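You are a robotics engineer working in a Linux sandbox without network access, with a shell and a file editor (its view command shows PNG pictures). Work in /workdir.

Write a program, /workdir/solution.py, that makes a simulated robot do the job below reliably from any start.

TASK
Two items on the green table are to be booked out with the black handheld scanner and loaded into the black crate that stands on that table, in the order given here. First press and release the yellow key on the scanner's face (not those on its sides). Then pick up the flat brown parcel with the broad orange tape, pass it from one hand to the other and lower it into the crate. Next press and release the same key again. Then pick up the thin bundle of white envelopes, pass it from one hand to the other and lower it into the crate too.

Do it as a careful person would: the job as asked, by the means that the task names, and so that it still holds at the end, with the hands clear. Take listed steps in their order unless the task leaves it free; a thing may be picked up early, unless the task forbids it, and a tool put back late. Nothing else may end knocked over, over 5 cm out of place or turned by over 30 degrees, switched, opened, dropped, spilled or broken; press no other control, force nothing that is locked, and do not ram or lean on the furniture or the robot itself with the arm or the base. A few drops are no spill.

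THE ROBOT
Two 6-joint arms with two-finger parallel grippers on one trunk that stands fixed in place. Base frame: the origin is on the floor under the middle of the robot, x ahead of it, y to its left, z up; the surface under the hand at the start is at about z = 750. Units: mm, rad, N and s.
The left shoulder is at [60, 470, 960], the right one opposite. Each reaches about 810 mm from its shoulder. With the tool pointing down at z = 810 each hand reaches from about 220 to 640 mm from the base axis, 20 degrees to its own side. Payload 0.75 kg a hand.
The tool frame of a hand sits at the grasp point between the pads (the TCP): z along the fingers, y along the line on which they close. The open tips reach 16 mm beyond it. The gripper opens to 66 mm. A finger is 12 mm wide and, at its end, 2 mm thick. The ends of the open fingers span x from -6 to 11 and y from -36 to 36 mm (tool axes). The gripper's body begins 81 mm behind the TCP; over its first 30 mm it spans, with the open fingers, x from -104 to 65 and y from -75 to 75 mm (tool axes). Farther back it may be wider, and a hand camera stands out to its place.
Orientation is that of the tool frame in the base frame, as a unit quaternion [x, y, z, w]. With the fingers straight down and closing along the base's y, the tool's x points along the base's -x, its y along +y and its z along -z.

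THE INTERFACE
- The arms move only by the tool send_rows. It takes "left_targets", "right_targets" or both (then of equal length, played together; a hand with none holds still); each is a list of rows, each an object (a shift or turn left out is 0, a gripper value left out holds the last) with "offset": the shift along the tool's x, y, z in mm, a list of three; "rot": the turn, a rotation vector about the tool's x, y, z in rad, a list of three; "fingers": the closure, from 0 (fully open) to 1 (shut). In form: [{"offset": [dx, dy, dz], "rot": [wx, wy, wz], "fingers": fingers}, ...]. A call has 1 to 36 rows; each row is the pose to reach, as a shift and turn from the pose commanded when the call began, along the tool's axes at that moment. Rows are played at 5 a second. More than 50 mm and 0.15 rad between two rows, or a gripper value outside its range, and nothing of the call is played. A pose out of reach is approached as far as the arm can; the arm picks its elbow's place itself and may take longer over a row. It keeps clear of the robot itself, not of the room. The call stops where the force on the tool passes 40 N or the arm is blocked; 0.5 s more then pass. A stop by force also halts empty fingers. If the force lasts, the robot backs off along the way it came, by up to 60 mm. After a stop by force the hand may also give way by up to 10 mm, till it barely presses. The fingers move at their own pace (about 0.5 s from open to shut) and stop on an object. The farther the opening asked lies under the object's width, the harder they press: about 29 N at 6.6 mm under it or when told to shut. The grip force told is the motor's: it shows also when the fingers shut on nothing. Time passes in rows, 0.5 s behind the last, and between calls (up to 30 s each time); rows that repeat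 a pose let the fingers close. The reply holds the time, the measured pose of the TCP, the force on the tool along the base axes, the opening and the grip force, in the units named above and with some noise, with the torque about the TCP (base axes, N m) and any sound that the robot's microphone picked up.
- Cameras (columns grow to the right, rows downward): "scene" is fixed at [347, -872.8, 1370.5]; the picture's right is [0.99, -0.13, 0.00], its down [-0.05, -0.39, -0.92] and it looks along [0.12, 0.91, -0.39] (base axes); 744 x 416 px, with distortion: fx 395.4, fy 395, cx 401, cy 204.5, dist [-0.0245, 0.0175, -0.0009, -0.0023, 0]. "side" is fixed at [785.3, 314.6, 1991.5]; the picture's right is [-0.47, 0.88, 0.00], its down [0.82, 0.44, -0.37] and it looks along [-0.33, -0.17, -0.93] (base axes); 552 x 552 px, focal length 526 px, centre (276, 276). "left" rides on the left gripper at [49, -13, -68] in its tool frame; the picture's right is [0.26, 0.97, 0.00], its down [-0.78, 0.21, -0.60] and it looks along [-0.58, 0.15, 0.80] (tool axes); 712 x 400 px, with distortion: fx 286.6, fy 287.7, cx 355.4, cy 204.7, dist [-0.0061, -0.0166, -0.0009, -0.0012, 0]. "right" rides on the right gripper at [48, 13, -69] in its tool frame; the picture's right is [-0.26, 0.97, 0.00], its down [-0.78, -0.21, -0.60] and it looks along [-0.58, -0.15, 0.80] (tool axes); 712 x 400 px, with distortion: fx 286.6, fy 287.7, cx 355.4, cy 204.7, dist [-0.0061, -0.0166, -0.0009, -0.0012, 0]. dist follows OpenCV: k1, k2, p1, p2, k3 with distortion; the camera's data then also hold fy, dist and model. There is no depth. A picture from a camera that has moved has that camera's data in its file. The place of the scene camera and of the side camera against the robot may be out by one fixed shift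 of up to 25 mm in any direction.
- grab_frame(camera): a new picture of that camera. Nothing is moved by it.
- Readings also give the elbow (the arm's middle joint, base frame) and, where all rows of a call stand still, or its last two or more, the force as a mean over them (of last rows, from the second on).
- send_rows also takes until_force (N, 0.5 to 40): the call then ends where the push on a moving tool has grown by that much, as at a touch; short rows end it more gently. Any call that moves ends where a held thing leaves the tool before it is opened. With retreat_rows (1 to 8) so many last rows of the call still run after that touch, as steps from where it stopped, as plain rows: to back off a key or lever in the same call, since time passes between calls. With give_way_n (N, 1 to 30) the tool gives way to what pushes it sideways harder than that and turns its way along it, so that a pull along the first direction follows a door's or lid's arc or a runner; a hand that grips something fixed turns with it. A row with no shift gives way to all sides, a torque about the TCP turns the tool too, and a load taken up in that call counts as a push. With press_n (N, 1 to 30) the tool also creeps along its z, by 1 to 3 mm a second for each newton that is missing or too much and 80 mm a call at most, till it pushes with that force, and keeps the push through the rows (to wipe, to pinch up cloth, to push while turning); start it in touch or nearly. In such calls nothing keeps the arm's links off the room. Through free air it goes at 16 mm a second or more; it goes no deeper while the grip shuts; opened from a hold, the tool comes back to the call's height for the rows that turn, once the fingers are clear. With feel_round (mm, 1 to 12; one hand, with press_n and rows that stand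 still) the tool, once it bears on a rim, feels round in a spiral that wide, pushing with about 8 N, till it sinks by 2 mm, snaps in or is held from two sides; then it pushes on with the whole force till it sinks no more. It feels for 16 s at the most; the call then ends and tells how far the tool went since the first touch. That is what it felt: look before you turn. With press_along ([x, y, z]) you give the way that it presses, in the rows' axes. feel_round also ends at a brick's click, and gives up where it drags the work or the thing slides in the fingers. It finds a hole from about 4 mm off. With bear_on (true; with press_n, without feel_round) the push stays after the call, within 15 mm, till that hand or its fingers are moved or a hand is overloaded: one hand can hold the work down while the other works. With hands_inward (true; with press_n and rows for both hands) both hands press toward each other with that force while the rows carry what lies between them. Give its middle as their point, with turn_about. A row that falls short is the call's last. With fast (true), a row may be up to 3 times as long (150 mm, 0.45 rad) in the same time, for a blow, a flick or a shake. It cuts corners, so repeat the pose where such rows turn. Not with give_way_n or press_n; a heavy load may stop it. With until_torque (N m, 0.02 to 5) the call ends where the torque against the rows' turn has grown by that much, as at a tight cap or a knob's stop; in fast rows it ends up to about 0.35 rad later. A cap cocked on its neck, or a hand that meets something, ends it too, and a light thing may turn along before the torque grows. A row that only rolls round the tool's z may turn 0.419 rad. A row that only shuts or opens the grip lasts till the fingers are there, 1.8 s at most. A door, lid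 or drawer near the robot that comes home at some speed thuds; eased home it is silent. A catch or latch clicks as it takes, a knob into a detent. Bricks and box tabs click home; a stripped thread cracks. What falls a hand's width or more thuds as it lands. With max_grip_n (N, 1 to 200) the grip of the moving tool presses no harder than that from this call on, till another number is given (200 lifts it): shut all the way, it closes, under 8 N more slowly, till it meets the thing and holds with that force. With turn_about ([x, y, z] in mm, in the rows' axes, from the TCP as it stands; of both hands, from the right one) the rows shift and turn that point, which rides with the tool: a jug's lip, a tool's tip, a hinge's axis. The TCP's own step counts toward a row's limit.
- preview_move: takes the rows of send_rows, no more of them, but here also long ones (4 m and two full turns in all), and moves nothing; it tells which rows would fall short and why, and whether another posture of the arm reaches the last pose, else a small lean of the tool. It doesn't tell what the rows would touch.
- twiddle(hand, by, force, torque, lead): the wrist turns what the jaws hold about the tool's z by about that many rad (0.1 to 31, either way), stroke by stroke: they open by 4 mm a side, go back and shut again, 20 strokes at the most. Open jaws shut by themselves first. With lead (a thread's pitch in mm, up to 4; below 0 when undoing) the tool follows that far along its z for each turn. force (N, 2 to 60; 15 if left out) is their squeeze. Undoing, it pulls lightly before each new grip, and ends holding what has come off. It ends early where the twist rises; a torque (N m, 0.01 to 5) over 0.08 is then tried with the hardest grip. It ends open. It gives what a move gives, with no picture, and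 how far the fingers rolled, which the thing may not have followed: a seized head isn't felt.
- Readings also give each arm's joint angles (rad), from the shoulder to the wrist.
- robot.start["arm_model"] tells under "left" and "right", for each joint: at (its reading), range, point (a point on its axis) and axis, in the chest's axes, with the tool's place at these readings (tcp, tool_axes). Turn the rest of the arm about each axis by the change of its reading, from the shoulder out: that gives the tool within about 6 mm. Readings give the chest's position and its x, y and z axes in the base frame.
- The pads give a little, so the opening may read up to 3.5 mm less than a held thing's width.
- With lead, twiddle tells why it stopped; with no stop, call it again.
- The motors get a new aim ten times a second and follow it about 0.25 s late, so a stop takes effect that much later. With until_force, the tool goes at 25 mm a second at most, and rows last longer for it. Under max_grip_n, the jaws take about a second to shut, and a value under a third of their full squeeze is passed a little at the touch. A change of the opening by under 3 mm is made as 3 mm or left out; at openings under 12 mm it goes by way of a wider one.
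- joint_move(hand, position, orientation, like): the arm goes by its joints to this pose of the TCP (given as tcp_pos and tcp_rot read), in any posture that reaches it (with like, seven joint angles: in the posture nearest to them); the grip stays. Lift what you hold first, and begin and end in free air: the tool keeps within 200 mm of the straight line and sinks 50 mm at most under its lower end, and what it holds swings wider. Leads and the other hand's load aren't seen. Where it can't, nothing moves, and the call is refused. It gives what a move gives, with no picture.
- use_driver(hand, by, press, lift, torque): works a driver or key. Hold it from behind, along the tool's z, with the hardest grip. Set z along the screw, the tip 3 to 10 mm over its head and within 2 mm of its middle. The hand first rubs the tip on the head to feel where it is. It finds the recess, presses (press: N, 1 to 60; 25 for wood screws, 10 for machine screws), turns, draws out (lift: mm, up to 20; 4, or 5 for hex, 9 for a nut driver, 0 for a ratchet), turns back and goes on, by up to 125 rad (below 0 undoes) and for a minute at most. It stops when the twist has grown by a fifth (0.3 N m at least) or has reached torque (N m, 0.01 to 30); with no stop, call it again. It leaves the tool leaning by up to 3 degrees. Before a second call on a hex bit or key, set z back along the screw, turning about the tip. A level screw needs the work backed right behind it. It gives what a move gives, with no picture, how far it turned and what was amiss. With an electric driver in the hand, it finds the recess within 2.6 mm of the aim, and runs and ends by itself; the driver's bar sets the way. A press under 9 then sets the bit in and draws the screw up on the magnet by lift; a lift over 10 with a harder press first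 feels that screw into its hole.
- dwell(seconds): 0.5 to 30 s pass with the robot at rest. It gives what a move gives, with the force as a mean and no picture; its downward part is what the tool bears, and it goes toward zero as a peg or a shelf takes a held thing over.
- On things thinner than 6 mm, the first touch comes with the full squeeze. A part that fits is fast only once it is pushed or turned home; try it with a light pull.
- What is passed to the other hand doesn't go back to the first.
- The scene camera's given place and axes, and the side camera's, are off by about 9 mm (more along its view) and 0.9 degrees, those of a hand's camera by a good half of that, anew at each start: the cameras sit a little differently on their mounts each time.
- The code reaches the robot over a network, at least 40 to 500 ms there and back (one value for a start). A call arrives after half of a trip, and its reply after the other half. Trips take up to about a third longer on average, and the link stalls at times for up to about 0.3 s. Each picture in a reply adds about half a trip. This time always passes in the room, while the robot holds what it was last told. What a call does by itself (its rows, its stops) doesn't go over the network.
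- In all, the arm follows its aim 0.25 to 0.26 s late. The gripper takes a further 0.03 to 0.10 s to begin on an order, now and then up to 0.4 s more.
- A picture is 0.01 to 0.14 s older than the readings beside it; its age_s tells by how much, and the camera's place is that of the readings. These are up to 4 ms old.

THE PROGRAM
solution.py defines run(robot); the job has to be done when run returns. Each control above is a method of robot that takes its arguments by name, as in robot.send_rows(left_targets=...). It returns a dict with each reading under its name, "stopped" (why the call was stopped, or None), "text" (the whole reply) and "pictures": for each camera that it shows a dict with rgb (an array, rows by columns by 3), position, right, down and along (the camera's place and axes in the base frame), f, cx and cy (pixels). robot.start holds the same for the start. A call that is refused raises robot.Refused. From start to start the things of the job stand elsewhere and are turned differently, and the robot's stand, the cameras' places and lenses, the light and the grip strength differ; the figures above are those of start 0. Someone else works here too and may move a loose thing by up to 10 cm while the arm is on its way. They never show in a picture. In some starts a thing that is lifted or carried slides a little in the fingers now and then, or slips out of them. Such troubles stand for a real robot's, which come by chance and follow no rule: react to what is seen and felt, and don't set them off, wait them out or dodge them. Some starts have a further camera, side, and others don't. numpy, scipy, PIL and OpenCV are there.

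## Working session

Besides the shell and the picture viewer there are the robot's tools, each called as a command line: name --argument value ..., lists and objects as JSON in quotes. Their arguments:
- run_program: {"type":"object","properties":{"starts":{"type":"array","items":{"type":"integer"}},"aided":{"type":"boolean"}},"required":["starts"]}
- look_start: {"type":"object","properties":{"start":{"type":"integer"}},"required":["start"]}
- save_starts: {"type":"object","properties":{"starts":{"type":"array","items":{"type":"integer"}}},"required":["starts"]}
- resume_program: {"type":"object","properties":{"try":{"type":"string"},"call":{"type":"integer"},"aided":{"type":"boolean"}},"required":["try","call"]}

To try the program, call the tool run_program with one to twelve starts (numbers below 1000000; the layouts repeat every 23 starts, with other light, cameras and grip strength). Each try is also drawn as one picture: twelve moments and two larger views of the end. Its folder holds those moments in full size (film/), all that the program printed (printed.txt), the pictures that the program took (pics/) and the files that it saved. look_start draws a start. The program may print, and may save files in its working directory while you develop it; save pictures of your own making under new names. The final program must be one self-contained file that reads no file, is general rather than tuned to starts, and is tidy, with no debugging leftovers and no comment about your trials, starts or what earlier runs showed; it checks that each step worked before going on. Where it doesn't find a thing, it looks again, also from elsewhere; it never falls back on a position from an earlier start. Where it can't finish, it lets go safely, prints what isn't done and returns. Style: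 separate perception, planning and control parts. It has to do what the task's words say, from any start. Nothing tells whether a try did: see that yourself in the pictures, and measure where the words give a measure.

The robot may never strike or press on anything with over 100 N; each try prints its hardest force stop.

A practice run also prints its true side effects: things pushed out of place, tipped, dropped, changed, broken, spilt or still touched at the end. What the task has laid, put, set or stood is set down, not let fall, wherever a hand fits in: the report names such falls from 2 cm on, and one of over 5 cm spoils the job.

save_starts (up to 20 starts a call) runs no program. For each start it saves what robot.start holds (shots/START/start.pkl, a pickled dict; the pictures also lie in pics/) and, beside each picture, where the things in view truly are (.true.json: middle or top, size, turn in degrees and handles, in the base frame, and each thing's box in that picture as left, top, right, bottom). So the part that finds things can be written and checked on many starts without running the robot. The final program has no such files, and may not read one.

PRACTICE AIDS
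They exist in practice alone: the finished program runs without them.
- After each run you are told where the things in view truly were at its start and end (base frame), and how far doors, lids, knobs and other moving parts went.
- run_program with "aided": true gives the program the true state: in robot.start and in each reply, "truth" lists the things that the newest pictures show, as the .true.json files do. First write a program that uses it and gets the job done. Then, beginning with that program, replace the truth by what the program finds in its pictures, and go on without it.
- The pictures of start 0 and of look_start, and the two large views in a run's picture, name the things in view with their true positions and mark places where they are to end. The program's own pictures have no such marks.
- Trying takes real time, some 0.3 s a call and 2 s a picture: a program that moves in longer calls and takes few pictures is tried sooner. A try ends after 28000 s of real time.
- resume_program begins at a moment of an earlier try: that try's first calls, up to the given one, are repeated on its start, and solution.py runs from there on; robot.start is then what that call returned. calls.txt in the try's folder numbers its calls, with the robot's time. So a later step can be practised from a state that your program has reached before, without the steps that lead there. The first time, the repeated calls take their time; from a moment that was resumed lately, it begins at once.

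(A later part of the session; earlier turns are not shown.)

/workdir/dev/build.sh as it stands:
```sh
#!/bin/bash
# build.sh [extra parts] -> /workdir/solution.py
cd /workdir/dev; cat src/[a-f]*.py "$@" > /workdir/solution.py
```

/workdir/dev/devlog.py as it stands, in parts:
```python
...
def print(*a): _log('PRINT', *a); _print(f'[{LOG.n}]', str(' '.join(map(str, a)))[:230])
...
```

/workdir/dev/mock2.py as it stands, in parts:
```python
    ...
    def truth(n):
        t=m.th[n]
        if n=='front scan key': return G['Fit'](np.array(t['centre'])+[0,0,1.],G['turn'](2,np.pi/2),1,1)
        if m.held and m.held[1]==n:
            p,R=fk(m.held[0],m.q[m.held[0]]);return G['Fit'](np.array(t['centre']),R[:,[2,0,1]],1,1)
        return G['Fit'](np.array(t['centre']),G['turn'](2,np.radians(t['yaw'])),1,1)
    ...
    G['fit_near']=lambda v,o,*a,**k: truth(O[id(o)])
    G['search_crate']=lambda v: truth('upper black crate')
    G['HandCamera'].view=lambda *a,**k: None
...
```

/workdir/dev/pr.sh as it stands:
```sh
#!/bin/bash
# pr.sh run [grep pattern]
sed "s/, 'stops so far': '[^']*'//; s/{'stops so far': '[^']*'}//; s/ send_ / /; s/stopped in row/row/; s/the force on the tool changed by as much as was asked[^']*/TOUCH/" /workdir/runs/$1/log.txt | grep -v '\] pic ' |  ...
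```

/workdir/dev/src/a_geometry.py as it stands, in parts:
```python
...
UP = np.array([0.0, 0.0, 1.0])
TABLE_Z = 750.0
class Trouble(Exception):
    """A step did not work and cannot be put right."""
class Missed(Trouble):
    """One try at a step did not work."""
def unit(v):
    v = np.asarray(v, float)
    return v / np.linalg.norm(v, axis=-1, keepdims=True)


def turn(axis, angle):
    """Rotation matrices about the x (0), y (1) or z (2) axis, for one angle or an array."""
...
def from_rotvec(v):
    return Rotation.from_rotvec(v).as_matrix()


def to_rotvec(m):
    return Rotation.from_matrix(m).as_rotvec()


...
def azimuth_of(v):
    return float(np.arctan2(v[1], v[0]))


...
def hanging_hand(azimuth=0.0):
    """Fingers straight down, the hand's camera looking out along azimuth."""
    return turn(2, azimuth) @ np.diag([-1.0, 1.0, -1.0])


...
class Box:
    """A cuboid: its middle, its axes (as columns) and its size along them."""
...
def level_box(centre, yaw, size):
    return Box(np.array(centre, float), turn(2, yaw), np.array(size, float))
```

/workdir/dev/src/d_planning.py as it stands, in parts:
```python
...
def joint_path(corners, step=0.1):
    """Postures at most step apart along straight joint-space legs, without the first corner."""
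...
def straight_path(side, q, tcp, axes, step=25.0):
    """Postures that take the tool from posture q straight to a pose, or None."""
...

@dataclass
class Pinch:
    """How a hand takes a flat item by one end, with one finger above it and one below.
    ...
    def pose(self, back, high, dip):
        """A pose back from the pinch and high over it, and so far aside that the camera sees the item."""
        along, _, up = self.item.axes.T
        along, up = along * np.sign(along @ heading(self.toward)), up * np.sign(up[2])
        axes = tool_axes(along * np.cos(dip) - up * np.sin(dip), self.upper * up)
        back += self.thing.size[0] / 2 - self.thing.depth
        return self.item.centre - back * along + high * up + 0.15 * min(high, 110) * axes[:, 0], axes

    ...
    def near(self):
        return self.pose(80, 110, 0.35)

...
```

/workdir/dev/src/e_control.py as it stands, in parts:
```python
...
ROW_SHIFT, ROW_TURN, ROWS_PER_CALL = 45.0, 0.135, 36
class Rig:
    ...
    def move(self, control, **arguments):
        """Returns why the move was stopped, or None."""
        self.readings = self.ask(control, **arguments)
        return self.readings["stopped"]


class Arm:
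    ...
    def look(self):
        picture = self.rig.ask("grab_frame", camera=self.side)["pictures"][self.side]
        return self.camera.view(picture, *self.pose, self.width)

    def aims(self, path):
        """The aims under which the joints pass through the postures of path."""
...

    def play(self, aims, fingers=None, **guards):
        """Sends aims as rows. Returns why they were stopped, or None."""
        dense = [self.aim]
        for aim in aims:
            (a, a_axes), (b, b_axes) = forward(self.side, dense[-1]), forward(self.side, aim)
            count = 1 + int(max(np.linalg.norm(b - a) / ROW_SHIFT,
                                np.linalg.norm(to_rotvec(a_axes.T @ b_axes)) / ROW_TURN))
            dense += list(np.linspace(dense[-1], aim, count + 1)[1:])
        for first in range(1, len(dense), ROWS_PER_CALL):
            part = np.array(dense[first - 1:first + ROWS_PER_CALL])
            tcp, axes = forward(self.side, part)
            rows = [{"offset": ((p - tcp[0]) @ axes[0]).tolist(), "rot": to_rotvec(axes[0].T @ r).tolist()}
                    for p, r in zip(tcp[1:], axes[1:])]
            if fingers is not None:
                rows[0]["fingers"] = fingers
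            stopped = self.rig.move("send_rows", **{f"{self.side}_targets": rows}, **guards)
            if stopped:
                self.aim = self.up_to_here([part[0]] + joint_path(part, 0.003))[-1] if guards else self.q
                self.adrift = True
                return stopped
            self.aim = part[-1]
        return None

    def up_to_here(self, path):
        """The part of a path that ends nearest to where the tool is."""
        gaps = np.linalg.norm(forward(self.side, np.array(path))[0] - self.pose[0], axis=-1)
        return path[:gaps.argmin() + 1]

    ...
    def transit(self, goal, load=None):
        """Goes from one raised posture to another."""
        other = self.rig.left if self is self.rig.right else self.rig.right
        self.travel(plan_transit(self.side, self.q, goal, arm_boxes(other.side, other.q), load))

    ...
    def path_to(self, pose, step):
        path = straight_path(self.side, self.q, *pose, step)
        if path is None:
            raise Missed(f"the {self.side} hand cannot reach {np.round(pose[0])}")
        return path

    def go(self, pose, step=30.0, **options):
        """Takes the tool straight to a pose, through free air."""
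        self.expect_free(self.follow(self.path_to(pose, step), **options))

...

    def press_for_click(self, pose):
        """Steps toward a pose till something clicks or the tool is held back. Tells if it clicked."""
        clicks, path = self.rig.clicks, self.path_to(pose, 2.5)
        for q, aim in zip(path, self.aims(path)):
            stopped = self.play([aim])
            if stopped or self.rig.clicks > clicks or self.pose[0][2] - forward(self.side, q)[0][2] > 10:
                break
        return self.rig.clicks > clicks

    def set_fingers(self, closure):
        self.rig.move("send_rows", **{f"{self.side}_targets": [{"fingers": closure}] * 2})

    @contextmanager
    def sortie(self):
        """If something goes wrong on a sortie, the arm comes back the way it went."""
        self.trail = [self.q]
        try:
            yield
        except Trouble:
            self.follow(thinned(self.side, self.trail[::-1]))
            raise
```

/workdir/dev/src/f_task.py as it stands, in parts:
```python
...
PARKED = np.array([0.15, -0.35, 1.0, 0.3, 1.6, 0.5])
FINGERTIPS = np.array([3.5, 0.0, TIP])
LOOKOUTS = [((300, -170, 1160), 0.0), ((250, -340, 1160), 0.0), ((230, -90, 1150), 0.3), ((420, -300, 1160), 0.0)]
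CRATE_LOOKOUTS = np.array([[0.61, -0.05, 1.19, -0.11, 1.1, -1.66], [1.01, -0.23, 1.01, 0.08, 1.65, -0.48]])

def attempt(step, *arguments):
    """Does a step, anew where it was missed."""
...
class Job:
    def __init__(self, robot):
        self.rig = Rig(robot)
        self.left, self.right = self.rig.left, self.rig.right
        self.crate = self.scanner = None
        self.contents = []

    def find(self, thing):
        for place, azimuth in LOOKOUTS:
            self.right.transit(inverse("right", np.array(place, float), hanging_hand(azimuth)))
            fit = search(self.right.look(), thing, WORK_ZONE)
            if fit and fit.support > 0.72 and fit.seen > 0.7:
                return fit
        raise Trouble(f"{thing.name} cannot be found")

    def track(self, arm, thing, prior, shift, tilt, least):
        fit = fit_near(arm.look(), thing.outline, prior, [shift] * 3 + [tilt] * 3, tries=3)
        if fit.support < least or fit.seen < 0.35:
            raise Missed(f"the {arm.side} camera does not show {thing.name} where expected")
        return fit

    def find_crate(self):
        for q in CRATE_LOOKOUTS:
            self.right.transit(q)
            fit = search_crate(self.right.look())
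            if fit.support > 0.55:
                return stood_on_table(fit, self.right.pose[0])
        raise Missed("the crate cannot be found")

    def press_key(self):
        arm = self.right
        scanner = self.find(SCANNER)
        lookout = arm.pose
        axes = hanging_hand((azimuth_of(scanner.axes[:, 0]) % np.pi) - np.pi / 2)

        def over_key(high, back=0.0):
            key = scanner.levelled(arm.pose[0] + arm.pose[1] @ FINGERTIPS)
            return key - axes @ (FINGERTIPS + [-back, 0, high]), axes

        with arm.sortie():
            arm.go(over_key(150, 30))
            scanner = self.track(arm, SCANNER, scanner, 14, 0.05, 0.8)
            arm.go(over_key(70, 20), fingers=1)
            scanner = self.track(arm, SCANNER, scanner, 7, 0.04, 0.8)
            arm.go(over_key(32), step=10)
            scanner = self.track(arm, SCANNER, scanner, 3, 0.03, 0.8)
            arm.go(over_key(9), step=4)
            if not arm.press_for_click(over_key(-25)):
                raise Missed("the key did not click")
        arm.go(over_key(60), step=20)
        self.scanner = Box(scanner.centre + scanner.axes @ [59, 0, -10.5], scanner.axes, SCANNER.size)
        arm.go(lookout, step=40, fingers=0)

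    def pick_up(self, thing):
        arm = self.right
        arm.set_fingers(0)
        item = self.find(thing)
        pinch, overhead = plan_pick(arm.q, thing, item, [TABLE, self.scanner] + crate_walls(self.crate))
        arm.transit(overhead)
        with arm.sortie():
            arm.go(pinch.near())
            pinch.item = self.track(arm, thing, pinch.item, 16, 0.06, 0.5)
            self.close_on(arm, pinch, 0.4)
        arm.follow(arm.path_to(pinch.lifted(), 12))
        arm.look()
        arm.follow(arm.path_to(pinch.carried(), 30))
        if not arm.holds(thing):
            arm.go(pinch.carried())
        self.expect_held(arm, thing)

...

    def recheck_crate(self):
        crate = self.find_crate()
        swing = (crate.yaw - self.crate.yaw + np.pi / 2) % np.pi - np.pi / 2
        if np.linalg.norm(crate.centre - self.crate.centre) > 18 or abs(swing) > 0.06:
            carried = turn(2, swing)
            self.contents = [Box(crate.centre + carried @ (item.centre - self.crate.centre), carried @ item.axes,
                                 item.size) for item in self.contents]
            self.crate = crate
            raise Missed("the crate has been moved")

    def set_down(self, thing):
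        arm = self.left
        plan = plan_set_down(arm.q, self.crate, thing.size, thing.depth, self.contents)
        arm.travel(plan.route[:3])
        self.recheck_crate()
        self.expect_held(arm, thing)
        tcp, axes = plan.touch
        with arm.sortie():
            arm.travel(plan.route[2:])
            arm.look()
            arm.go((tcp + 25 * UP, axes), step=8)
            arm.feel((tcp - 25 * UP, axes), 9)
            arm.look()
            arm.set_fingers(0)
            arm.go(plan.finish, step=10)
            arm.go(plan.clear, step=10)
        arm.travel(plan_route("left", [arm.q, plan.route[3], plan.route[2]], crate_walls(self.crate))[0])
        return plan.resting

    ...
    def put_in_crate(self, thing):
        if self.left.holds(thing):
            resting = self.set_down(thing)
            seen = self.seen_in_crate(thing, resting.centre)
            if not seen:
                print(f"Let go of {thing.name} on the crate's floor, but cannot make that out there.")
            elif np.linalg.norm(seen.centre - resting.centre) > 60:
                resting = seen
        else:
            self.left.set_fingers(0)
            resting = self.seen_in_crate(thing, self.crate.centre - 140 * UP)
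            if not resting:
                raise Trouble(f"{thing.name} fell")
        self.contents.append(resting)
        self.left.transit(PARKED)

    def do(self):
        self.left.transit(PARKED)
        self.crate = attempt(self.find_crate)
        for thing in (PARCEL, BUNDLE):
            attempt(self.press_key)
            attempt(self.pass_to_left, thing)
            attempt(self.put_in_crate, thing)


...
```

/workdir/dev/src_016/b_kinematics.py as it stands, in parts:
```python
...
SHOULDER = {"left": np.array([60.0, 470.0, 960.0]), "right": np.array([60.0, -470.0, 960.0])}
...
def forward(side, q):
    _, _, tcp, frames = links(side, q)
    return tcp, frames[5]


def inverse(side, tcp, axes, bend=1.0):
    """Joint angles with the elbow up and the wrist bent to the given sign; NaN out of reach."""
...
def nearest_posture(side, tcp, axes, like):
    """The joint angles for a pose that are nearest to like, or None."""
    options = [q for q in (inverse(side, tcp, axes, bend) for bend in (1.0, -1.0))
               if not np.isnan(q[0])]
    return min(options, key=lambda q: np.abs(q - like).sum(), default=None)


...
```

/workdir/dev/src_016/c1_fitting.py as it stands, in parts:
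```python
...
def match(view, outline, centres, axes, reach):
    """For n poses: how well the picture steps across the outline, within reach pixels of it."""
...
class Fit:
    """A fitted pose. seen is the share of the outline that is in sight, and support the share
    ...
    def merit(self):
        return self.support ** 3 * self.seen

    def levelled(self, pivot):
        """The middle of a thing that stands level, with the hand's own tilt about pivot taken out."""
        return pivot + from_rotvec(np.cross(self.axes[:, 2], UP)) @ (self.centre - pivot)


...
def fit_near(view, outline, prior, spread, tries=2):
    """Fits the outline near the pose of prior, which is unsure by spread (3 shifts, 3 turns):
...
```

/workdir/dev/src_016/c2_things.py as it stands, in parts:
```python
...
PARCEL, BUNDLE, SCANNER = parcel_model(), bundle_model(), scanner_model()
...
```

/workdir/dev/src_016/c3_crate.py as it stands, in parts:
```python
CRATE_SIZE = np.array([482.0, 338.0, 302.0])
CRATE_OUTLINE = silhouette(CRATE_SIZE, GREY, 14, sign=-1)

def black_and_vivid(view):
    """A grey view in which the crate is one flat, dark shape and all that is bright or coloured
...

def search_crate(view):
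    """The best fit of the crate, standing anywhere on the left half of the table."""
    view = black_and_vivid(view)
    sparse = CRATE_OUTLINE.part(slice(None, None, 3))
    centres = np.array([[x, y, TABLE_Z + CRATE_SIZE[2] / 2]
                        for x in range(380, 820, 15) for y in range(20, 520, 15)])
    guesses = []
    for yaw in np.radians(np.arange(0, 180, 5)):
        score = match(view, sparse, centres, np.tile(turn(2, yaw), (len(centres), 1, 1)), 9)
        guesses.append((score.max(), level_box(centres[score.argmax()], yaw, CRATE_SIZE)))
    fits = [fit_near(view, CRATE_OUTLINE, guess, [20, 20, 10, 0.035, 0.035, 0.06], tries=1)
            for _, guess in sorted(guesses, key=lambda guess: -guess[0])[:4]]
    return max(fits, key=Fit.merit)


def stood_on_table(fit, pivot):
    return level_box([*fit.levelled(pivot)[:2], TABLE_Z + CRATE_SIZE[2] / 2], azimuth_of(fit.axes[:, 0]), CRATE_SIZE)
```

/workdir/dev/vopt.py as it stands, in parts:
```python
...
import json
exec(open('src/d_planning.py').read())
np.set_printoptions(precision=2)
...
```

View /tmp/m.png

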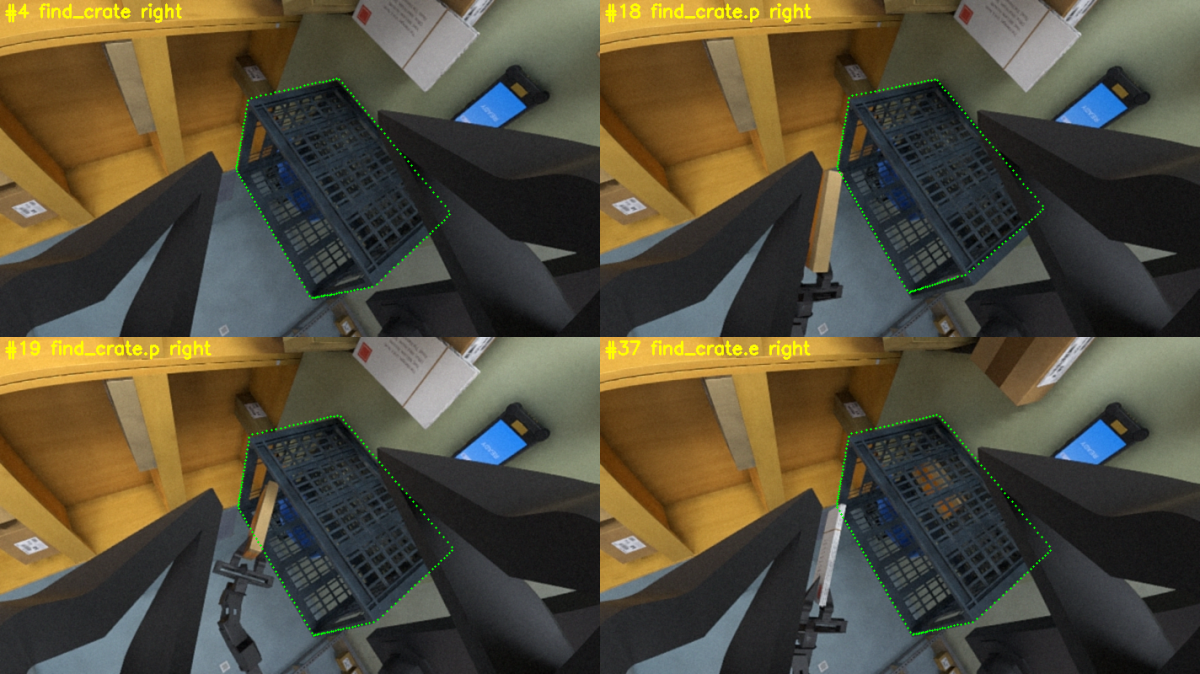

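```bash
cd /workdir/dev; cat > t_key.py <<'E'

def _do(self):
    arm = self.right
    scanner = self.find(SCANNER)
    axes = hanging_hand((azimuth_of(scanner.axes[:, 0]) % np.pi) - np.pi / 2)
    def over_key(high, back=0.0):
        key = scanner.levelled(arm.pose[0] + arm.pose[1] @ FINGERTIPS)
        return key - axes @ (FINGERTIPS + [-back, 0, high]), axes
    arm.go(over_key(150, 30))
    scanner = self.track(arm, SCANNER, scanner, 14, 0.05, .5)
    arm.go(over_key(70, 20), fingers=1)
    scanner = self.track(arm, SCANNER, scanner, 7, 0.04, .5)
    arm.go(over_key(32), step=10)
    scanner = self.track(arm, SCANNER, scanner, 3, 0.03, .5)
    res = {}
    for rep in range(3):
        for style in 'ABCDEF':
            arm.go(over_key(9), step=4)
            c0 = self.rig.clicks
            arm.press_for_click(over_key(-25))
            c1 = self.rig.clicks
            if style == 'A': arm.go(over_key(45), step=20)
            if style == 'B': arm.go(over_key(8), step=1.5); arm.go(over_key(45), step=20)
            if style in 'CDEF':
                rows = {'C': [2.0 * k for k in range(1, 21)], 'D': [45], 'E': [100], 'F': [5 * k for k in range(1, 11)]}[style]
                if style == 'E':
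                    self.rig.move('send_rows', right_targets=[{'offset': [0, 0, -100]}], fast=True)
                else:
                    self.rig.move('send_rows', right_targets=[{'offset': [0, 0, -h]} for h in rows])
                p, R = forward('right', arm.aim)
                arm.aim = nearest_posture('right', p - rows[-1] * R[:, 2], R, arm.aim)
                arm.go(over_key(45), step=20)
            res.setdefault(style, []).append((c1 - c0, self.rig.clicks - c1))
            arm.go(over_key(32), step=10)
    print(res)
Job.do = _do
E
./build.sh t_key.py devlog.py
```

```text
(no output)
```

run_program --starts '[9,1]' --aided true

```text
start 9: the program ran to its end; ended at 205 s after 167 calls; force stops 0; side effects: none; picture: runs/021_start9/film.png
truly, at the start (base frame, mm): front scan key middle [460.0, -139.0, 770.0], slid to -0.0 (shut 0.0, open 1.0); orange-taped parcel middle [380.0, -350.0, 890.0], turned -90.0 degrees; upper black crate middle [559.0, 306.0, 901.0], turned 1.0 degrees; bundle of envelopes middle [666.0, -120.0, 848.0], turned 0.0 degrees; small upright parcel middle [380.0, -350.0, 812.0], turned -90.0 degrees; big parcel middle [658.0, -388.0, 988.0], turned -66.0 degrees
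truly, at the end (base frame, mm): front scan key middle [449.0, -157.0, 770.0], slid to -0.0 (shut 0.0, open 1.0); orange-taped parcel middle [380.0, -350.0, 890.0], turned -90.0 degrees; upper black crate middle [559.0, 306.0, 901.0], turned 1.0 degrees; bundle of envelopes middle [666.0, -120.0, 848.0], turned 0.0 degrees; handheld scanner middle [465.0, -100.0, 760.0], turned -15.0 degrees; left scan key middle [432.0, -78.0, 760.0], slid to -0.0 (shut 0.0, open 1.0); held parcel middle [670.0, -150.0, 795.0], turned -90.0 degrees; small upright parcel middle [380.0, -350.0, 812.0], turned -90.0 degrees; square parcel middle [646.0, -374.0, 839.0], turned -60.0 degrees; big parcel middle [658.0, -388.0, 988.0], turned -66.0 degrees; tall parcel middle [842.0, -93.0, 878.0], turned -50.0 degrees; grey parcel middle [814.0, -315.0, 859.0], turned -60.0 degrees; black mailer bag middle [886.0, -87.0, 766.0]
truly, parts that move: front scan key slides from 0 (shut) to 1 (open) mm: -0 at the start, -0 to 1.2 on the way, -0 at the end; left scan key slides from 0 (shut) to 1 (open) mm: -0 at the start, -0 to -0 on the way, -0 at the end
[167] {'A': [(1, 0), (1, 0), (0, 0)], 'B': [(1, 0), (1, 0), (0, 0)], 'C': [(1, 0), (1, 4), (0, 0)], 'D': [(1, 3), (1, 0), (0, 0)], 'E': [(1, 2), (1, 2), (0, 0)], 'F': [(1, 4), (0, 0), (0, 0)]}

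start 1: the program ran to its end; ended at 179 s after 166 calls; force stops 0; side effects: none; picture: runs/021_start1/film.png
truly, at the start (base frame, mm): front scan key middle [410.0, -89.0, 770.0], slid to -0.0 (shut 0.0, open 1.0); orange-taped parcel middle [330.0, -300.0, 890.0], turned -90.0 degrees; upper black crate middle [573.0, 378.0, 901.0], turned -95.0 degrees; bundle of envelopes middle [616.0, -70.0, 848.0], turned 0.0 degrees; big parcel middle [608.0, -338.0, 988.0], turned -66.0 degrees; small upright parcel middle [330.0, -300.0, 812.0], turned -90.0 degrees
truly, at the end (base frame, mm): front scan key middle [410.0, -109.0, 770.0], slid to -0.0 (shut 0.0, open 1.0); orange-taped parcel middle [330.0, -300.0, 890.0], turned -90.0 degrees; upper black crate middle [573.0, 378.0, 901.0], turned -95.0 degrees; bundle of envelopes middle [616.0, -70.0, 848.0], turned 0.0 degrees; handheld scanner middle [428.0, -53.0, 760.0], turned -18.0 degrees; left scan key middle [396.0, -30.0, 760.0], slid to -0.0 (shut 0.0, open 1.0); held parcel middle [620.0, -100.0, 795.0], turned -90.0 degrees; small upright parcel middle [330.0, -300.0, 812.0], turned -90.0 degrees; square parcel middle [596.0, -324.0, 839.0], turned -60.0 degrees; big parcel middle [608.0, -338.0, 988.0], turned -66.0 degrees; tall parcel middle [792.0, -43.0, 878.0], turned -50.0 degrees; grey parcel middle [764.0, -265.0, 859.0], turned -60.0 degrees; low parcel middle [773.0, -272.0, 780.0], turned -60.0 degrees; black mailer bag middle [836.0, -37.0, 766.0]
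truly, parts that move: front scan key slides from 0 (shut) to 1 (open) mm: -0 at the start, -0 to 1.2 on the way, -0 at the end; left scan key slides from 0 (shut) to 1 (open) mm: -0 at the start, -0 to -0 on the way, -0 at the end
[166] {'A': [(1, 4), (1, 4), (0, 0)], 'B': [(1, 1), (1, 0), (0, 0)], 'C': [(1, 4), (1, 4), (0, 0)], 'D': [(1, 4), (1, 4), (0, 0)], 'E': [(1, 3), (1, 0), (0, 0)], 'F': [(1, 4), (1, 0), (0, 0)]}
```

```bash
cd /workdir/dev; cat > t_key.py <<'E'

def _do(self):
    arm = self.right
    scanner = self.find(SCANNER)
    axes = hanging_hand((azimuth_of(scanner.axes[:, 0]) % np.pi) - np.pi / 2)
    def over_key(high, back=0.0):
        key = scanner.levelled(arm.pose[0] + arm.pose[1] @ FINGERTIPS)
        return key - axes @ (FINGERTIPS + [-back, 0, high]), axes
    arm.go(over_key(150, 30))
    scanner = self.track(arm, SCANNER, scanner, 14, 0.05, .5)
    arm.go(over_key(70, 20), fingers=1)
    scanner = self.track(arm, SCANNER, scanner, 7, 0.04, .5)
    arm.go(over_key(32), step=10)
    scanner = self.track(arm, SCANNER, scanner, 3, 0.03, .5)
    res = {}
    S = np.array([0, 1.0, 0, 0, 0, 0])
    for rep in range(3):
        for style in 'GHIJK':
            was = scanner.centre
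            arm.go(over_key(9), step=4)
            c0 = self.rig.clicks
            arm.press_for_click(over_key(-25))
            c1 = self.rig.clicks
            if style in 'HK': arm.play([arm.aim + 0.012 * S])
            if style in 'GH': arm.play([arm.aim - 0.09 * S])
            if style in 'IK': arm.play([arm.aim - 0.01 * k * S for k in range(1, 10)])
            if style == 'J': arm.play([arm.aim - 0.004 * k * S for k in range(6, 20)])
            c2 = self.rig.clicks
            up = arm.pose[0] - over_key(0)[0]
            arm.go(over_key(50), step=20)
            arm.go(over_key(32), step=10)
            scanner = self.track(arm, SCANNER, scanner, 3, 0.03, .5)
            res.setdefault(style, []).append(f"{c1 - c0}{c2 - c1}{self.rig.clicks - c2} {np.linalg.norm((scanner.centre - was)[:2]):.1f} up{up[2]:.0f}")
    for k in res: print(k, res[k])
Job.do = _do
E
./build.sh t_key.py devlog.py
```

```text
(no output)
```

run_program --starts '[9,1]' --aided true

```text
start 9: the program ran to its end; ended at 163 s after 137 calls; force stops 0; side effects: none; picture: runs/022_start9/film.png
truly, at the start (base frame, mm): front scan key middle [460.0, -139.0, 770.0], slid to -0.0 (shut 0.0, open 1.0); orange-taped parcel middle [380.0, -350.0, 890.0], turned -90.0 degrees; upper black crate middle [559.0, 306.0, 901.0], turned 1.0 degrees; bundle of envelopes middle [666.0, -120.0, 848.0], turned 0.0 degrees; small upright parcel middle [380.0, -350.0, 812.0], turned -90.0 degrees; big parcel middle [658.0, -388.0, 988.0], turned -66.0 degrees
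truly, at the end (base frame, mm): front scan key middle [471.0, -132.0, 770.0], slid to -0.0 (shut 0.0, open 1.0); orange-taped parcel middle [380.0, -350.0, 890.0], turned -90.0 degrees; upper black crate middle [559.0, 306.0, 901.0], turned 1.0 degrees; bundle of envelopes middle [666.0, -120.0, 848.0], turned 0.0 degrees; handheld scanner middle [482.0, -74.0, 760.0], turned -11.0 degrees; left scan key middle [447.0, -55.0, 760.0], slid to -0.0 (shut 0.0, open 1.0); held parcel middle [670.0, -150.0, 795.0], turned -90.0 degrees; small upright parcel middle [380.0, -350.0, 812.0], turned -90.0 degrees; square parcel middle [646.0, -374.0, 839.0], turned -60.0 degrees; big parcel middle [658.0, -388.0, 988.0], turned -66.0 degrees; tall parcel middle [842.0, -93.0, 878.0], turned -50.0 degrees; grey parcel middle [814.0, -315.0, 859.0], turned -60.0 degrees; black mailer bag middle [886.0, -87.0, 766.0]
truly, parts that move: front scan key slides from 0 (shut) to 1 (open) mm: -0 at the start, -0 to 1.2 on the way, -0 at the end; left scan key slides from 0 (shut) to 1 (open) mm: -0 at the start, -0 to -0 on the way, -0 at the end
[137] G ['100 0.1 up20', '110 0.2 up23', '100 10.6 up19']
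[137] H ['100 0.1 up14', '100 0.2 up14', '100 3.5 up14']
[137] I ['100 0.3 up21', '110 0.4 up17', '120 0.1 up20']
[137] J ['110 0.2 up13', '100 0.2 up11', '100 0.2 up14']
[137] K ['120 0.3 up12', '100 0.2 up13', '130 0.3 up12']

start 1: the program ran to its end; ended at 136 s after 131 calls; force stops 0; side effects: none; picture: runs/022_start1/film.png
truly, at the start (base frame, mm): front scan key middle [410.0, -89.0, 770.0], slid to -0.0 (shut 0.0, open 1.0); orange-taped parcel middle [330.0, -300.0, 890.0], turned -90.0 degrees; upper black crate middle [573.0, 378.0, 901.0], turned -95.0 degrees; bundle of envelopes middle [616.0, -70.0, 848.0], turned 0.0 degrees; big parcel middle [608.0, -338.0, 988.0], turned -66.0 degrees; small upright parcel middle [330.0, -300.0, 812.0], turned -90.0 degrees
truly, at the end (base frame, mm): front scan key middle [410.0, -89.0, 770.0], slid to -0.0 (shut 0.0, open 1.0); orange-taped parcel middle [330.0, -300.0, 890.0], turned -90.0 degrees; upper black crate middle [573.0, 378.0, 901.0], turned -95.0 degrees; bundle of envelopes middle [616.0, -70.0, 848.0], turned 0.0 degrees; handheld scanner middle [410.0, -30.0, 760.0], turned 0.0 degrees; left scan key middle [373.0, -18.0, 760.0], slid to -0.0 (shut 0.0, open 1.0); held parcel middle [620.0, -100.0, 795.0], turned -90.0 degrees; small upright parcel middle [330.0, -300.0, 812.0], turned -90.0 degrees; square parcel middle [596.0, -324.0, 839.0], turned -60.0 degrees; big parcel middle [608.0, -338.0, 988.0], turned -66.0 degrees; tall parcel middle [792.0, -43.0, 878.0], turned -50.0 degrees; grey parcel middle [764.0, -265.0, 859.0], turned -60.0 degrees; low parcel middle [773.0, -272.0, 780.0], turned -60.0 degrees; black mailer bag middle [836.0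, -37.0, 766.0]
truly, parts that move: front scan key slides from 0 (shut) to 1 (open) mm: -0 at the start, -0 to 1.2 on the way, -0 at the end; left scan key slides from 0 (shut) to 1 (open) mm: -0 at the start, -0 to -0 on the way, -0 at the end
[131] G ['110 0.1 up19', '100 0.3 up20', '100 0.1 up17']
[131] H ['110 0.2 up12', '100 0.3 up13', '110 0.0 up12']
[131] I ['110 0.2 up19', '210 0.3 up21', '100 0.1 up20']
[131] J ['100 0.2 up10', '110 0.2 up13', '110 0.1 up10']
[131] K ['120 0.2 up13', '120 0.1 up14', '100 0.3 up13']
```

```bash
cd /workdir/dev; ./pr.sh 022_start9 . 135 | grep -n "moved" | head; ./pr.sh 022_start9 . 135 | awk '/moved front/ && !d {d=NR} {a[NR]=$0} END{for(i=d-11;i<=d+1;i++)print a[i]}'; cat > t_key.py <<'E'

def _do(self):
    arm = self.right
    scanner = self.find(SCANNER)
    axes = hanging_hand((azimuth_of(scanner.axes[:, 0]) % np.pi) - np.pi / 2)
    def over_key(high, back=0.0):
        key = scanner.levelled(arm.pose[0] + arm.pose[1] @ FINGERTIPS)
        return key - axes @ (FINGERTIPS + [-back, 0, high]), axes
    arm.go(over_key(150, 30))
    scanner = self.track(arm, SCANNER, scanner, 14, 0.05, .5)
    arm.go(over_key(70, 20), fingers=1)
    scanner = self.track(arm, SCANNER, scanner, 7, 0.04, .5)
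    arm.go(over_key(32), step=10)
    scanner = self.track(arm, SCANNER, scanner, 3, 0.03, .5)
    res = {}
    S = np.array([0, 1.0, 0, 0, 0, 0])
    def fast(d):
        (a, A), (b, B) = forward('right', arm.aim), forward('right', arm.aim - d * S)
        self.rig.move('send_rows', right_targets=[{'offset': ((b - a) @ A).tolist(), 'rot': to_rotvec(A.T @ B).tolist()}], fast=True)
        arm.aim = arm.aim - d * S
    for rep in range(4):
        for style in 'LQRS':
            was = scanner.centre
            c0 = self.rig.clicks
            if style in 'QRS':
                q = inverse('right', *over_key(0)) - 0.016 * S
                arm.go(forward('right', q), step=4)
                for k in range(12):
                    arm.play([arm.aim + 0.005 * S])
                    if self.rig.clicks > c0: break
            else:
                arm.go(over_key(9), step=4)
                arm.press_for_click(over_key(-25))
            c1 = self.rig.clicks
            if style in 'LR': fast(0.25)
            if style in 'Q': arm.play([arm.aim - 0.09 * S])
            if style in 'S': arm.play([arm.aim - 0.004 * k * S for k in range(6, 20)])
            c2 = self.rig.clicks
            arm.go(over_key(60), step=20)
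            arm.go(over_key(32), step=10)
            scanner = self.track(arm, SCANNER, scanner, 3, 0.03, .5)
            res.setdefault(style, []).append(f"{c1 - c0}{c2 - c1}{self.rig.clicks - c2} {np.linalg.norm((scanner.centre - was)[:2]):.1f}")
    for k in res: print(k, res[k])
Job.do = _do
E
./build.sh t_key.py devlog.py
```

```text
98:      moved handheld sca [460.0, -80.0, 760.0] -> [462.0, -80.0, 760.0] -2.0 0 [750.0, 771.0]
99:      moved left scan ke [423.0, -68.0, 760.0] -> [425.0, -66.0, 760.0] None None None
101:      moved front scan k [460.0, -139.0, 770.0] -> [466.0, -134.0, 791.0] None None None
102:      moved handheld sca [462.0, -80.0, 760.0] -> [471.0, -77.0, 773.0] -4.0 9 [749.0, 797.0]
103:      moved left scan ke [425.0, -66.0, 760.0] -> [434.0, -63.0, 769.0] None None None
105:      moved front scan k [466.0, -134.0, 791.0] -> [462.0, -133.0, 817.0] None None None
106:      moved handheld sca [471.0, -77.0, 773.0] -> [473.0, -82.0, 788.0] -9.0 20 [748.0, 828.0]
107:      moved left scan ke [434.0, -63.0, 769.0] -> [438.0, -65.0, 781.0] None None None
109:      moved front scan k [462.0, -133.0, 817.0] -> [462.0, -137.0, 800.0] None None None
110:      moved handheld sca [473.0, -82.0, 788.0] -> [474.0, -82.0, 778.0] -10.0 13 [749.0, 808.0]
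[90] 107.3 _do r p=[459.3, -143.3, 785.9] F=[-1.3, -2.0, 14.4] w=0.0 
[91] 109.8 _do r p=[463.4, -139.9, 801.4] F=[8.5, 7.3, -6.0] w=0.0 
[92] 110.9 _do r p=[460.3, -137.5, 838.6] F=[-1.8, -2.5, -8.6] w=0.0 
[93] 112.2 _do r p=[461.2, -141.1, 817.9] F=[3.3, 3.5, 6.1] w=0.0 
      FIT fit_near front  sup 1.00 seen 0.83 [ 457.7 -139.8  771.8] yaw 86 up [ 1.7 -0.7] d [ 0.1  0.1 -0.1] err [-2.3 -0.8  1.8]
[95] 114.7 _do r p=[460.6, -144.0, 792.1] F=[-5.0, -4.0, 4.0] w=0.0 
[96] 115.7 _do r p=[459.8, -145.1, 786.2] F=[-8.1, -8.1, 4.3] w=0.0 
[97] 116.6 _do r p=[459.3, -145.7, 785.5] F=[-10.8, -8.8, 6.2] w=0.0 {'heard': 'click'}
      moved handheld sca [460.0, -80.0, 760.0] -> [462.0, -80.0, 760.0] -2.0 0 [750.0, 771.0]
      moved left scan ke [423.0, -68.0, 760.0] -> [425.0, -66.0, 760.0] None None None
[98] 117.7 _do r p=[465.2, -141.5, 807.4] F=[11.8, 11.8, -6.3] w=0.0 
      moved front scan k [460.0, -139.0, 770.0] -> [466.0, -134.0, 791.0] None None None
      moved handheld sca [462.0, -80.0, 760.0] -> [471.0, -77.0, 773.0] -4.0 9 [749.0, 797.0]
```

run_program --starts '[9,1]' --aided false

```text
start 9: the program ran to its end; ended at 163 s after 138 calls; force stops 0; side effects: none; picture: runs/023_start9/film.png
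truly, at the start (base frame, mm): front scan key middle [460.0, -139.0, 770.0], slid to -0.0 (shut 0.0, open 1.0); orange-taped parcel middle [380.0, -350.0, 890.0], turned -90.0 degrees; upper black crate middle [559.0, 306.0, 901.0], turned 1.0 degrees; bundle of envelopes middle [666.0, -120.0, 848.0], turned 0.0 degrees; small upright parcel middle [380.0, -350.0, 812.0], turned -90.0 degrees; big parcel middle [658.0, -388.0, 988.0], turned -66.0 degrees
truly, at the end (base frame, mm): front scan key middle [460.0, -139.0, 770.0], slid to -0.0 (shut 0.0, open 1.0); orange-taped parcel middle [380.0, -350.0, 890.0], turned -90.0 degrees; upper black crate middle [559.0, 306.0, 901.0], turned 1.0 degrees; bundle of envelopes middle [666.0, -120.0, 848.0], turned 0.0 degrees; handheld scanner middle [460.0, -80.0, 760.0], turned 0.0 degrees; left scan key middle [423.0, -68.0, 760.0], slid to -0.0 (shut 0.0, open 1.0); held parcel middle [670.0, -150.0, 795.0], turned -90.0 degrees; small upright parcel middle [380.0, -350.0, 812.0], turned -90.0 degrees; square parcel middle [646.0, -374.0, 839.0], turned -60.0 degrees; big parcel middle [658.0, -388.0, 988.0], turned -66.0 degrees; tall parcel middle [842.0, -93.0, 878.0], turned -50.0 degrees; grey parcel middle [814.0, -315.0, 859.0], turned -60.0 degrees; black mailer bag middle [886.0, -87.0, 766.0]
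truly, parts that move: front scan key slides from 0 (shut) to 1 (open) mm: -0 at the start, -0 to 1.2 on the way, -0 at the end; left scan key slides from 0 (shut) to 1 (open) mm: -0 at the start, -0 to -0 on the way, -0 at the end
[138] L ['100 0.1', '100 0.1', '100 0.1', '100 0.5']
[138] Q ['100 0.5', '200 0.1', '100 0.1', '100 0.2']
[138] R ['300 0.1', '200 0.2', '200 0.3', '200 0.3']
[138] S ['210 0.3', '120 0.2', '100 0.5', '100 0.3']

start 1: the program ran to its end; ended at 141 s after 138 calls; force stops 0; side effects: none; picture: runs/023_start1/film.png
truly, at the start (base frame, mm): front scan key middle [410.0, -89.0, 770.0], slid to -0.0 (shut 0.0, open 1.0); orange-taped parcel middle [330.0, -300.0, 890.0], turned -90.0 degrees; upper black crate middle [573.0, 378.0, 901.0], turned -95.0 degrees; bundle of envelopes middle [616.0, -70.0, 848.0], turned 0.0 degrees; big parcel middle [608.0, -338.0, 988.0], turned -66.0 degrees; small upright parcel middle [330.0, -300.0, 812.0], turned -90.0 degrees
truly, at the end (base frame, mm): front scan key middle [410.0, -89.0, 770.0], slid to -0.0 (shut 0.0, open 1.0); orange-taped parcel middle [330.0, -300.0, 890.0], turned -90.0 degrees; upper black crate middle [573.0, 378.0, 901.0], turned -95.0 degrees; bundle of envelopes middle [616.0, -70.0, 848.0], turned 0.0 degrees; handheld scanner middle [410.0, -30.0, 760.0], turned 0.0 degrees; left scan key middle [373.0, -18.0, 760.0], slid to -0.0 (shut 0.0, open 1.0); held parcel middle [620.0, -100.0, 795.0], turned -90.0 degrees; small upright parcel middle [330.0, -300.0, 812.0], turned -90.0 degrees; square parcel middle [596.0, -324.0, 839.0], turned -60.0 degrees; big parcel middle [608.0, -338.0, 988.0], turned -66.0 degrees; tall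 parcel middle [792.0, -43.0, 878.0], turned -50.0 degrees; grey parcel middle [764.0, -265.0, 859.0], turned -60.0 degrees; low parcel middle [773.0, -272.0, 780.0], turned -60.0 degrees; black mailer bag middle [836.0, -37.0, 766.0]
truly, parts that move: front scan key slides from 0 (shut) to 1 (open) mm: -0 at the start, -0 to 1.2 on the way, -0 at the end; left scan key slides from 0 (shut) to 1 (open) mm: -0 at the start, -0 to -0 on the way, -0 at the end
[138] L ['100 0.2', '100 0.1', '100 0.2', '100 0.0']
[138] Q ['100 0.2', '100 0.2', '100 0.2', '110 0.3']
[138] R ['100 0.3', '110 0.1', '200 0.1', '100 0.1']
[138] S ['310 0.3', '120 0.3', '210 0.2', '210 0.3']
```

```bash
cd /workdir/dev; python - <<'E'
s=open('src/e_control.py').read()
a=s.index('    def play('); b=s.index('    def up_to_here')
s=s[:a]+'''    def rows(self, aims):
        """Rows that lead from the first of the aims through the others."""
        tcp, axes = forward(self.side, np.array(aims))
        return [{"offset": ((p - tcp[0]) @ axes[0]).tolist(), "rot": to_rotvec(axes[0].T @ r).tolist()}
                for p, r in zip(tcp[1:], axes[1:])]

    def send(self, rows, **options):
        return self.rig.move("send_rows", **{f"{self.side}_targets": rows}, **options)

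    def play(self, aims, fingers=None, **guards):
        """Sends aims as rows. Returns why they were stopped, or None."""
        dense = [self.aim]
        for aim in aims:
            (a, a_axes), (b, b_axes) = forward(self.side, dense[-1]), forward(self.side, aim)
            count = 1 + int(max(np.linalg.norm(b - a) / ROW_SHIFT,
                                np.linalg.norm(to_rotvec(a_axes.T @ b_axes)) / ROW_TURN))
            dense += list(np.linspace(dense[-1], aim, count + 1)[1:])
        for first in range(1, len(dense), ROWS_PER_CALL):
            part = dense[first - 1:first + ROWS_PER_CALL]
            rows = self.rows(part)
            if fingers is not None:
                rows[0]["fingers"] = fingers
            stopped = self.send(rows, **guards)
            if stopped:
                self.aim = self.up_to_here(part[:1] + joint_path(part, 0.003))[-1] if guards else self.q
                self.adrift = True
                return stopped
            self.aim = part[-1]
        return None

'''+s[b:]
a=s.index('    def press_for_click'); b=s.index('    @contextmanager')
s=s[:a]+'''    def press_for_click(self, above, below):
        """Steps down from pose to pose till something clicks or holds the tool back. Tells if it clicked."""
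        clicks, path = self.rig.clicks, self.path_to(above, 3.5)
        path += straight_path(self.side, path[-1], *below, 2.5) or []
        for q, aim in zip(path, self.aims(path)):
            stopped = self.play([aim])
            if stopped or self.rig.clicks > clicks or self.pose[0][2] - forward(self.side, q)[0][2] > 10:
                break
        return self.rig.clicks > clicks

    def spring_up(self, height):
        """Lifts the tool briskly by the shoulder alone, so that it does not drag what it touched."""
        angle = height / np.linalg.norm(self.pose[0] - SHOULDER[self.side])
        aim = self.aim - angle * np.eye(6)[1]
        stopped = self.send(self.rows([self.aim, aim]), fast=True)
        self.aim = self.q if stopped else aim

    def set_fingers(self, closure):
        self.send([{"fingers": closure}] * 2)

'''+s[b:]
open('src/e_control.py','w').write(s)

s=open('src/c3_crate.py').read()
a=s.index('def search_crate'); b=s.index('def stood_on_table')
s=s[:a]+'''def search_crate(view, near, reach, tilt):
    """The best fit of the crate within reach of the pose near, and in its plane but for tilt."""
    sparse = CRATE_OUTLINE.part(slice(None, None, 3))
    steps = np.arange(-reach, reach + 1, 15.0)
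    centres = near.centre + np.array(list(product(steps, steps, [0]))) @ near.axes.T
    guesses = []
    for axes in near.axes @ turn(2, np.radians(np.arange(-90, 90, 5))):
        score = match(view, sparse, centres, np.tile(axes, (len(centres), 1, 1)), 9)
        guesses.append((score.max(), Box(centres[score.argmax()], axes, CRATE_SIZE)))
    fits = [fit_near(view, CRATE_OUTLINE, guess, [20, 20, 300 * tilt, tilt, tilt, 0.06], tries=1)
            for _, guess in sorted(guesses, key=lambda guess: -guess[0])[:4]]
    return max(fits, key=Fit.merit)


'''+s[b:]
s=s.replace("CRATE_OUTLINE = ","CRATE_AREA = level_box((590, 260, TABLE_Z + CRATE_SIZE[2] / 2), 0.0, CRATE_SIZE)\nCRATE_OUTLINE = ")
open('src/c3_crate.py','w').write(s)

s=open('src/f_task.py').read()
s=s.replace('''CRATE_LOOKOUTS = np.array([[0.61, -0.05, 1.19, -0.11, 1.1, -1.66], [1.01, -0.23, 1.01, 0.08, 1.65, -0.48]])''',
'''CRATE_LOOKOUTS = np.array([[0.29, -0.38, 0.91, 0.31, 1.6, 1.97], [0.05, -0.49, 1.13, -0.22, 1.78, -1.8]])
CRATE_WATCH = np.array([0.61, -0.05, 1.19, -0.11, 1.1, -1.66])''')
s=s.replace("self.crate = self.scanner = None","self.crate = self.crate_as_watched = self.scanner = None")
a=s.index('    def find_crate'); b=s.index('    def pick_up')
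s=s[:a]+'''    def find_crate(self):
        """The left camera places the crate for the left arm. The right one notes how it sees it."""
        fits = []
        for q in CRATE_LOOKOUTS:
            self.left.transit(q)
            fits.append((search_crate(black_and_vivid(self.left.look()), CRATE_AREA, 240, 0.035), self.left.pose[0]))
            if fits[-1][0].support > 0.72:
                break
        fit, pivot = max(fits, key=lambda entry: entry[0].merit())
        if fit.support < 0.5:
            raise Missed("the crate cannot be found")
        self.crate = stood_on_table(fit, pivot)
        self.left.transit(PARKED)
        self.right.transit(CRATE_WATCH)
        self.crate_as_watched = search_crate(black_and_vivid(self.right.look()), self.crate, 45, 0.035)

    def press_key(self):
        arm = self.right
        scanner = self.find(SCANNER)
        lookout = arm.pose
        axes = hanging_hand((azimuth_of(scanner.axes[:, 0]) + 0.6) % np.pi - 0.6)

        def over_key(high, back=0.0):
            key = scanner.levelled(arm.pose[0] + arm.pose[1] @ FINGERTIPS)
            return key - axes @ (FINGERTIPS + [-back, 0, high]), axes

        with arm.sortie():
            arm.go(over_key(300))
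            arm.go(over_key(150))
            scanner = self.track(arm, SCANNER, scanner, 14, 0.05, 0.8)
            arm.go(over_key(70), fingers=1)
            scanner = self.track(arm, SCANNER, scanner, 7, 0.04, 0.8)
            arm.go(over_key(32), step=10)
            scanner = self.track(arm, SCANNER, scanner, 3, 0.03, 0.8)
            arm.go(over_key(11), step=7)
            if not arm.press_for_click(over_key(4), over_key(-25)):
                raise Missed("the key did not click")
        arm.spring_up(130)
        self.scanner = Box(scanner.centre + scanner.axes @ [59, 0, -10.5], scanner.axes, SCANNER.size)
        arm.go(over_key(300), step=40, fingers=0)
        arm.go(lookout, step=40)

'''+s[b:]
a=s.index('    def recheck_crate'); b=s.index('    def set_down')
s=s[:a]+'''    def recheck_crate(self):
        """Looks whether the crate still stands where it stood, and follows it if not."""
        self.right.transit(CRATE_WATCH)
        view, before = black_and_vivid(self.right.look()), self.crate_as_watched
        if fit_near(view, CRATE_OUTLINE, before, [3] * 3 + [0.008] * 3).support > 0.75 * before.support:
            return
        now = search_crate(view, before, 150, 0.008)
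        shift = (now.centre - before.centre) * [1, 1, 0]
        swing = turn(2, (azimuth_of(now.axes[:, 0]) - azimuth_of(before.axes[:, 0]) + np.pi / 2) % np.pi - np.pi / 2)
        if now.support > 0.7 * before.support and (np.linalg.norm(shift) > 12 or abs(swing[0, 1]) > 0.05):
            self.crate, *self.contents = (
                Box(self.crate.centre + shift + swing @ (box.centre - self.crate.centre), swing @ box.axes, box.size)
                for box in [self.crate] + self.contents)
            self.crate_as_watched = now
            raise Missed("the crate has been moved")

'''+s[b:]
s=s.replace('''        self.left.transit(PARKED)
        self.crate = attempt(self.find_crate)''','''        attempt(self.find_crate)''')
open('src/f_task.py','w').write(s)
s=open('mock2.py').read()
s=s.replace("G['search_crate']=lambda v: truth('upper black crate')","G['search_crate']=lambda *a: truth('upper black crate');G['black_and_vivid']=lambda v:v")
open('mock2.py','w').write(s)
E
timeout 550 python mock2.py 0 1 2 3 4 5 9 12 15 20 2>&1 | cut -c1-200 | tail -30; ./build.sh devlog.py
```

```text
Not done: the right hand cannot reach [ 460. -136. 1087.]
 t 30 cpu 0
start 1Trying again, as the right hand cannot reach [ 410.  -86. 1087.].
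Trying again, as the right hand cannot reach [ 410.  -86. 1087.].
Trying again, as the right hand cannot reach [ 410.  -86. 1087.].
Not done: the right hand cannot reach [ 410.  -86. 1087.]
 t 30 cpu 0
start 2
  CLOSE right scanner -4 [ 483. -169.  910.] dip 0 1.0 -70 dip 10 -1.0 110 t 195 cpu 3
start 3
  CLOSE right scanner -4 [ 483. -169.  910.] dip 0 1.0 -70 dip 10 -1.0 110 t 193 cpu 3
start 4
  CLOSE right scanner -2 [ 433. -167.  912.] dip 0 1.0 -70 dip 10 -1.0 110 t 193 cpu 3
start 5
  CLOSE right scanner -2 [ 433. -167.  912.] dip 0 1.0 -70
  CLOSE left crate 12 [602. 134. 889.] dip 10 -1.0 110 t 200 cpu 3
start 9Trying again, as the right hand cannot reach [ 460. -136. 1087.].
Trying again, as the right hand cannot reach [ 460. -136. 1087.].
Trying again, as the right hand cannot reach [ 460. -136. 1087.].
Not done: the right hand cannot reach [ 460. -136. 1087.]
 t 30 cpu 0
start 12
  CLOSE right scanner -2 [ 433. -167.  912.] dip 0 1.0 -70 dip 10 -1.0 110 t 199 cpu 3
start 15Trying again, as the right hand cannot reach [ 410.  -86. 1087.].
Trying again, as the right hand cannot reach [ 410.  -86. 1087.].
Trying again, as the right hand cannot reach [ 410.  -86. 1087.].
Not done: the right hand cannot reach [ 410.  -86. 1087.]
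 t 30 cpu 0
start 20
  CLOSE right scanner -4 [ 483. -169.  910.] dip 0 1.0 -70 dip 10 -1.0 110 t 204 cpu 4
```

```bash
cd /workdir/dev; python - <<'E'
s=open('src/f_task.py').read()
s=s.replace("            arm.go(over_key(300))\n","").replace("        arm.go(over_key(300), step=40, fingers=0)\n        arm.go(lookout, step=40)\n","        arm.go(lookout, step=40, fingers=0)\n")
s=s.replace("axes = hanging_hand((azimuth_of(scanner.axes[:, 0]) + 0.6) % np.pi - 0.6)","axes = plan_key_hand(scanner)")
open('src/f_task.py','w').write(s)
s=open('src/d_planning.py').read()
s=s.replace('''@dataclass
class Pinch:''','''def plan_key_hand(scanner):
    """How the right hand stands over the key: as upright as its reach allows, and with the slit
    between its fingers across the key, so that no edge of the key is caught in it."""
    upright = hanging_hand((azimuth_of(scanner.axes[:, 0]) + 0.6) % np.pi - 0.6)
    sideways = unit(np.cross(scanner.centre - SHOULDER["right"], UP))
    for lean in (0.0, 0.15, 0.3, 0.45):
        axes = from_rotvec(lean * sideways) @ upright
        postures = [inverse("right", scanner.centre - high * axes[:, 2], axes) for high in (-10, 170)]
        if np.min(postures, 0)[2] > 0.55:
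            return axes
    raise Trouble("the scanner is out of the right hand's reach")


@dataclass
class Pinch:''',1)
open('src/d_planning.py','w').write(s)
E
timeout 550 python mock2.py 0 1 9 15 2>&1 | cut -c1-200 | tail -30; ./build.sh devlog.py; timeout 200 python mock.py 0 2>&1 | tail -1 | cut -c1-250
```

```text
start 0
  CLOSE right scanner -4 [ 482. -120.  911.] dip 0 1.0 -10 dip 10 -1.0 110 t 189 cpu 3
start 1
  CLOSE right scanner -4 [430. -67. 911.] dip 0 1.0 -10 dip 10 -1.0 110 t 199 cpu 3
start 9
  CLOSE right scanner -4 [ 482. -120.  911.] dip 0 1.0 -10 dip 10 -1.0 110 t 189 cpu 3
start 15
  CLOSE right scanner -4 [430. -67. 911.] dip 0 1.0 -10 dip 10 -1.0 110 t 188 cpu 2
[110] Not done: the key did not click
```

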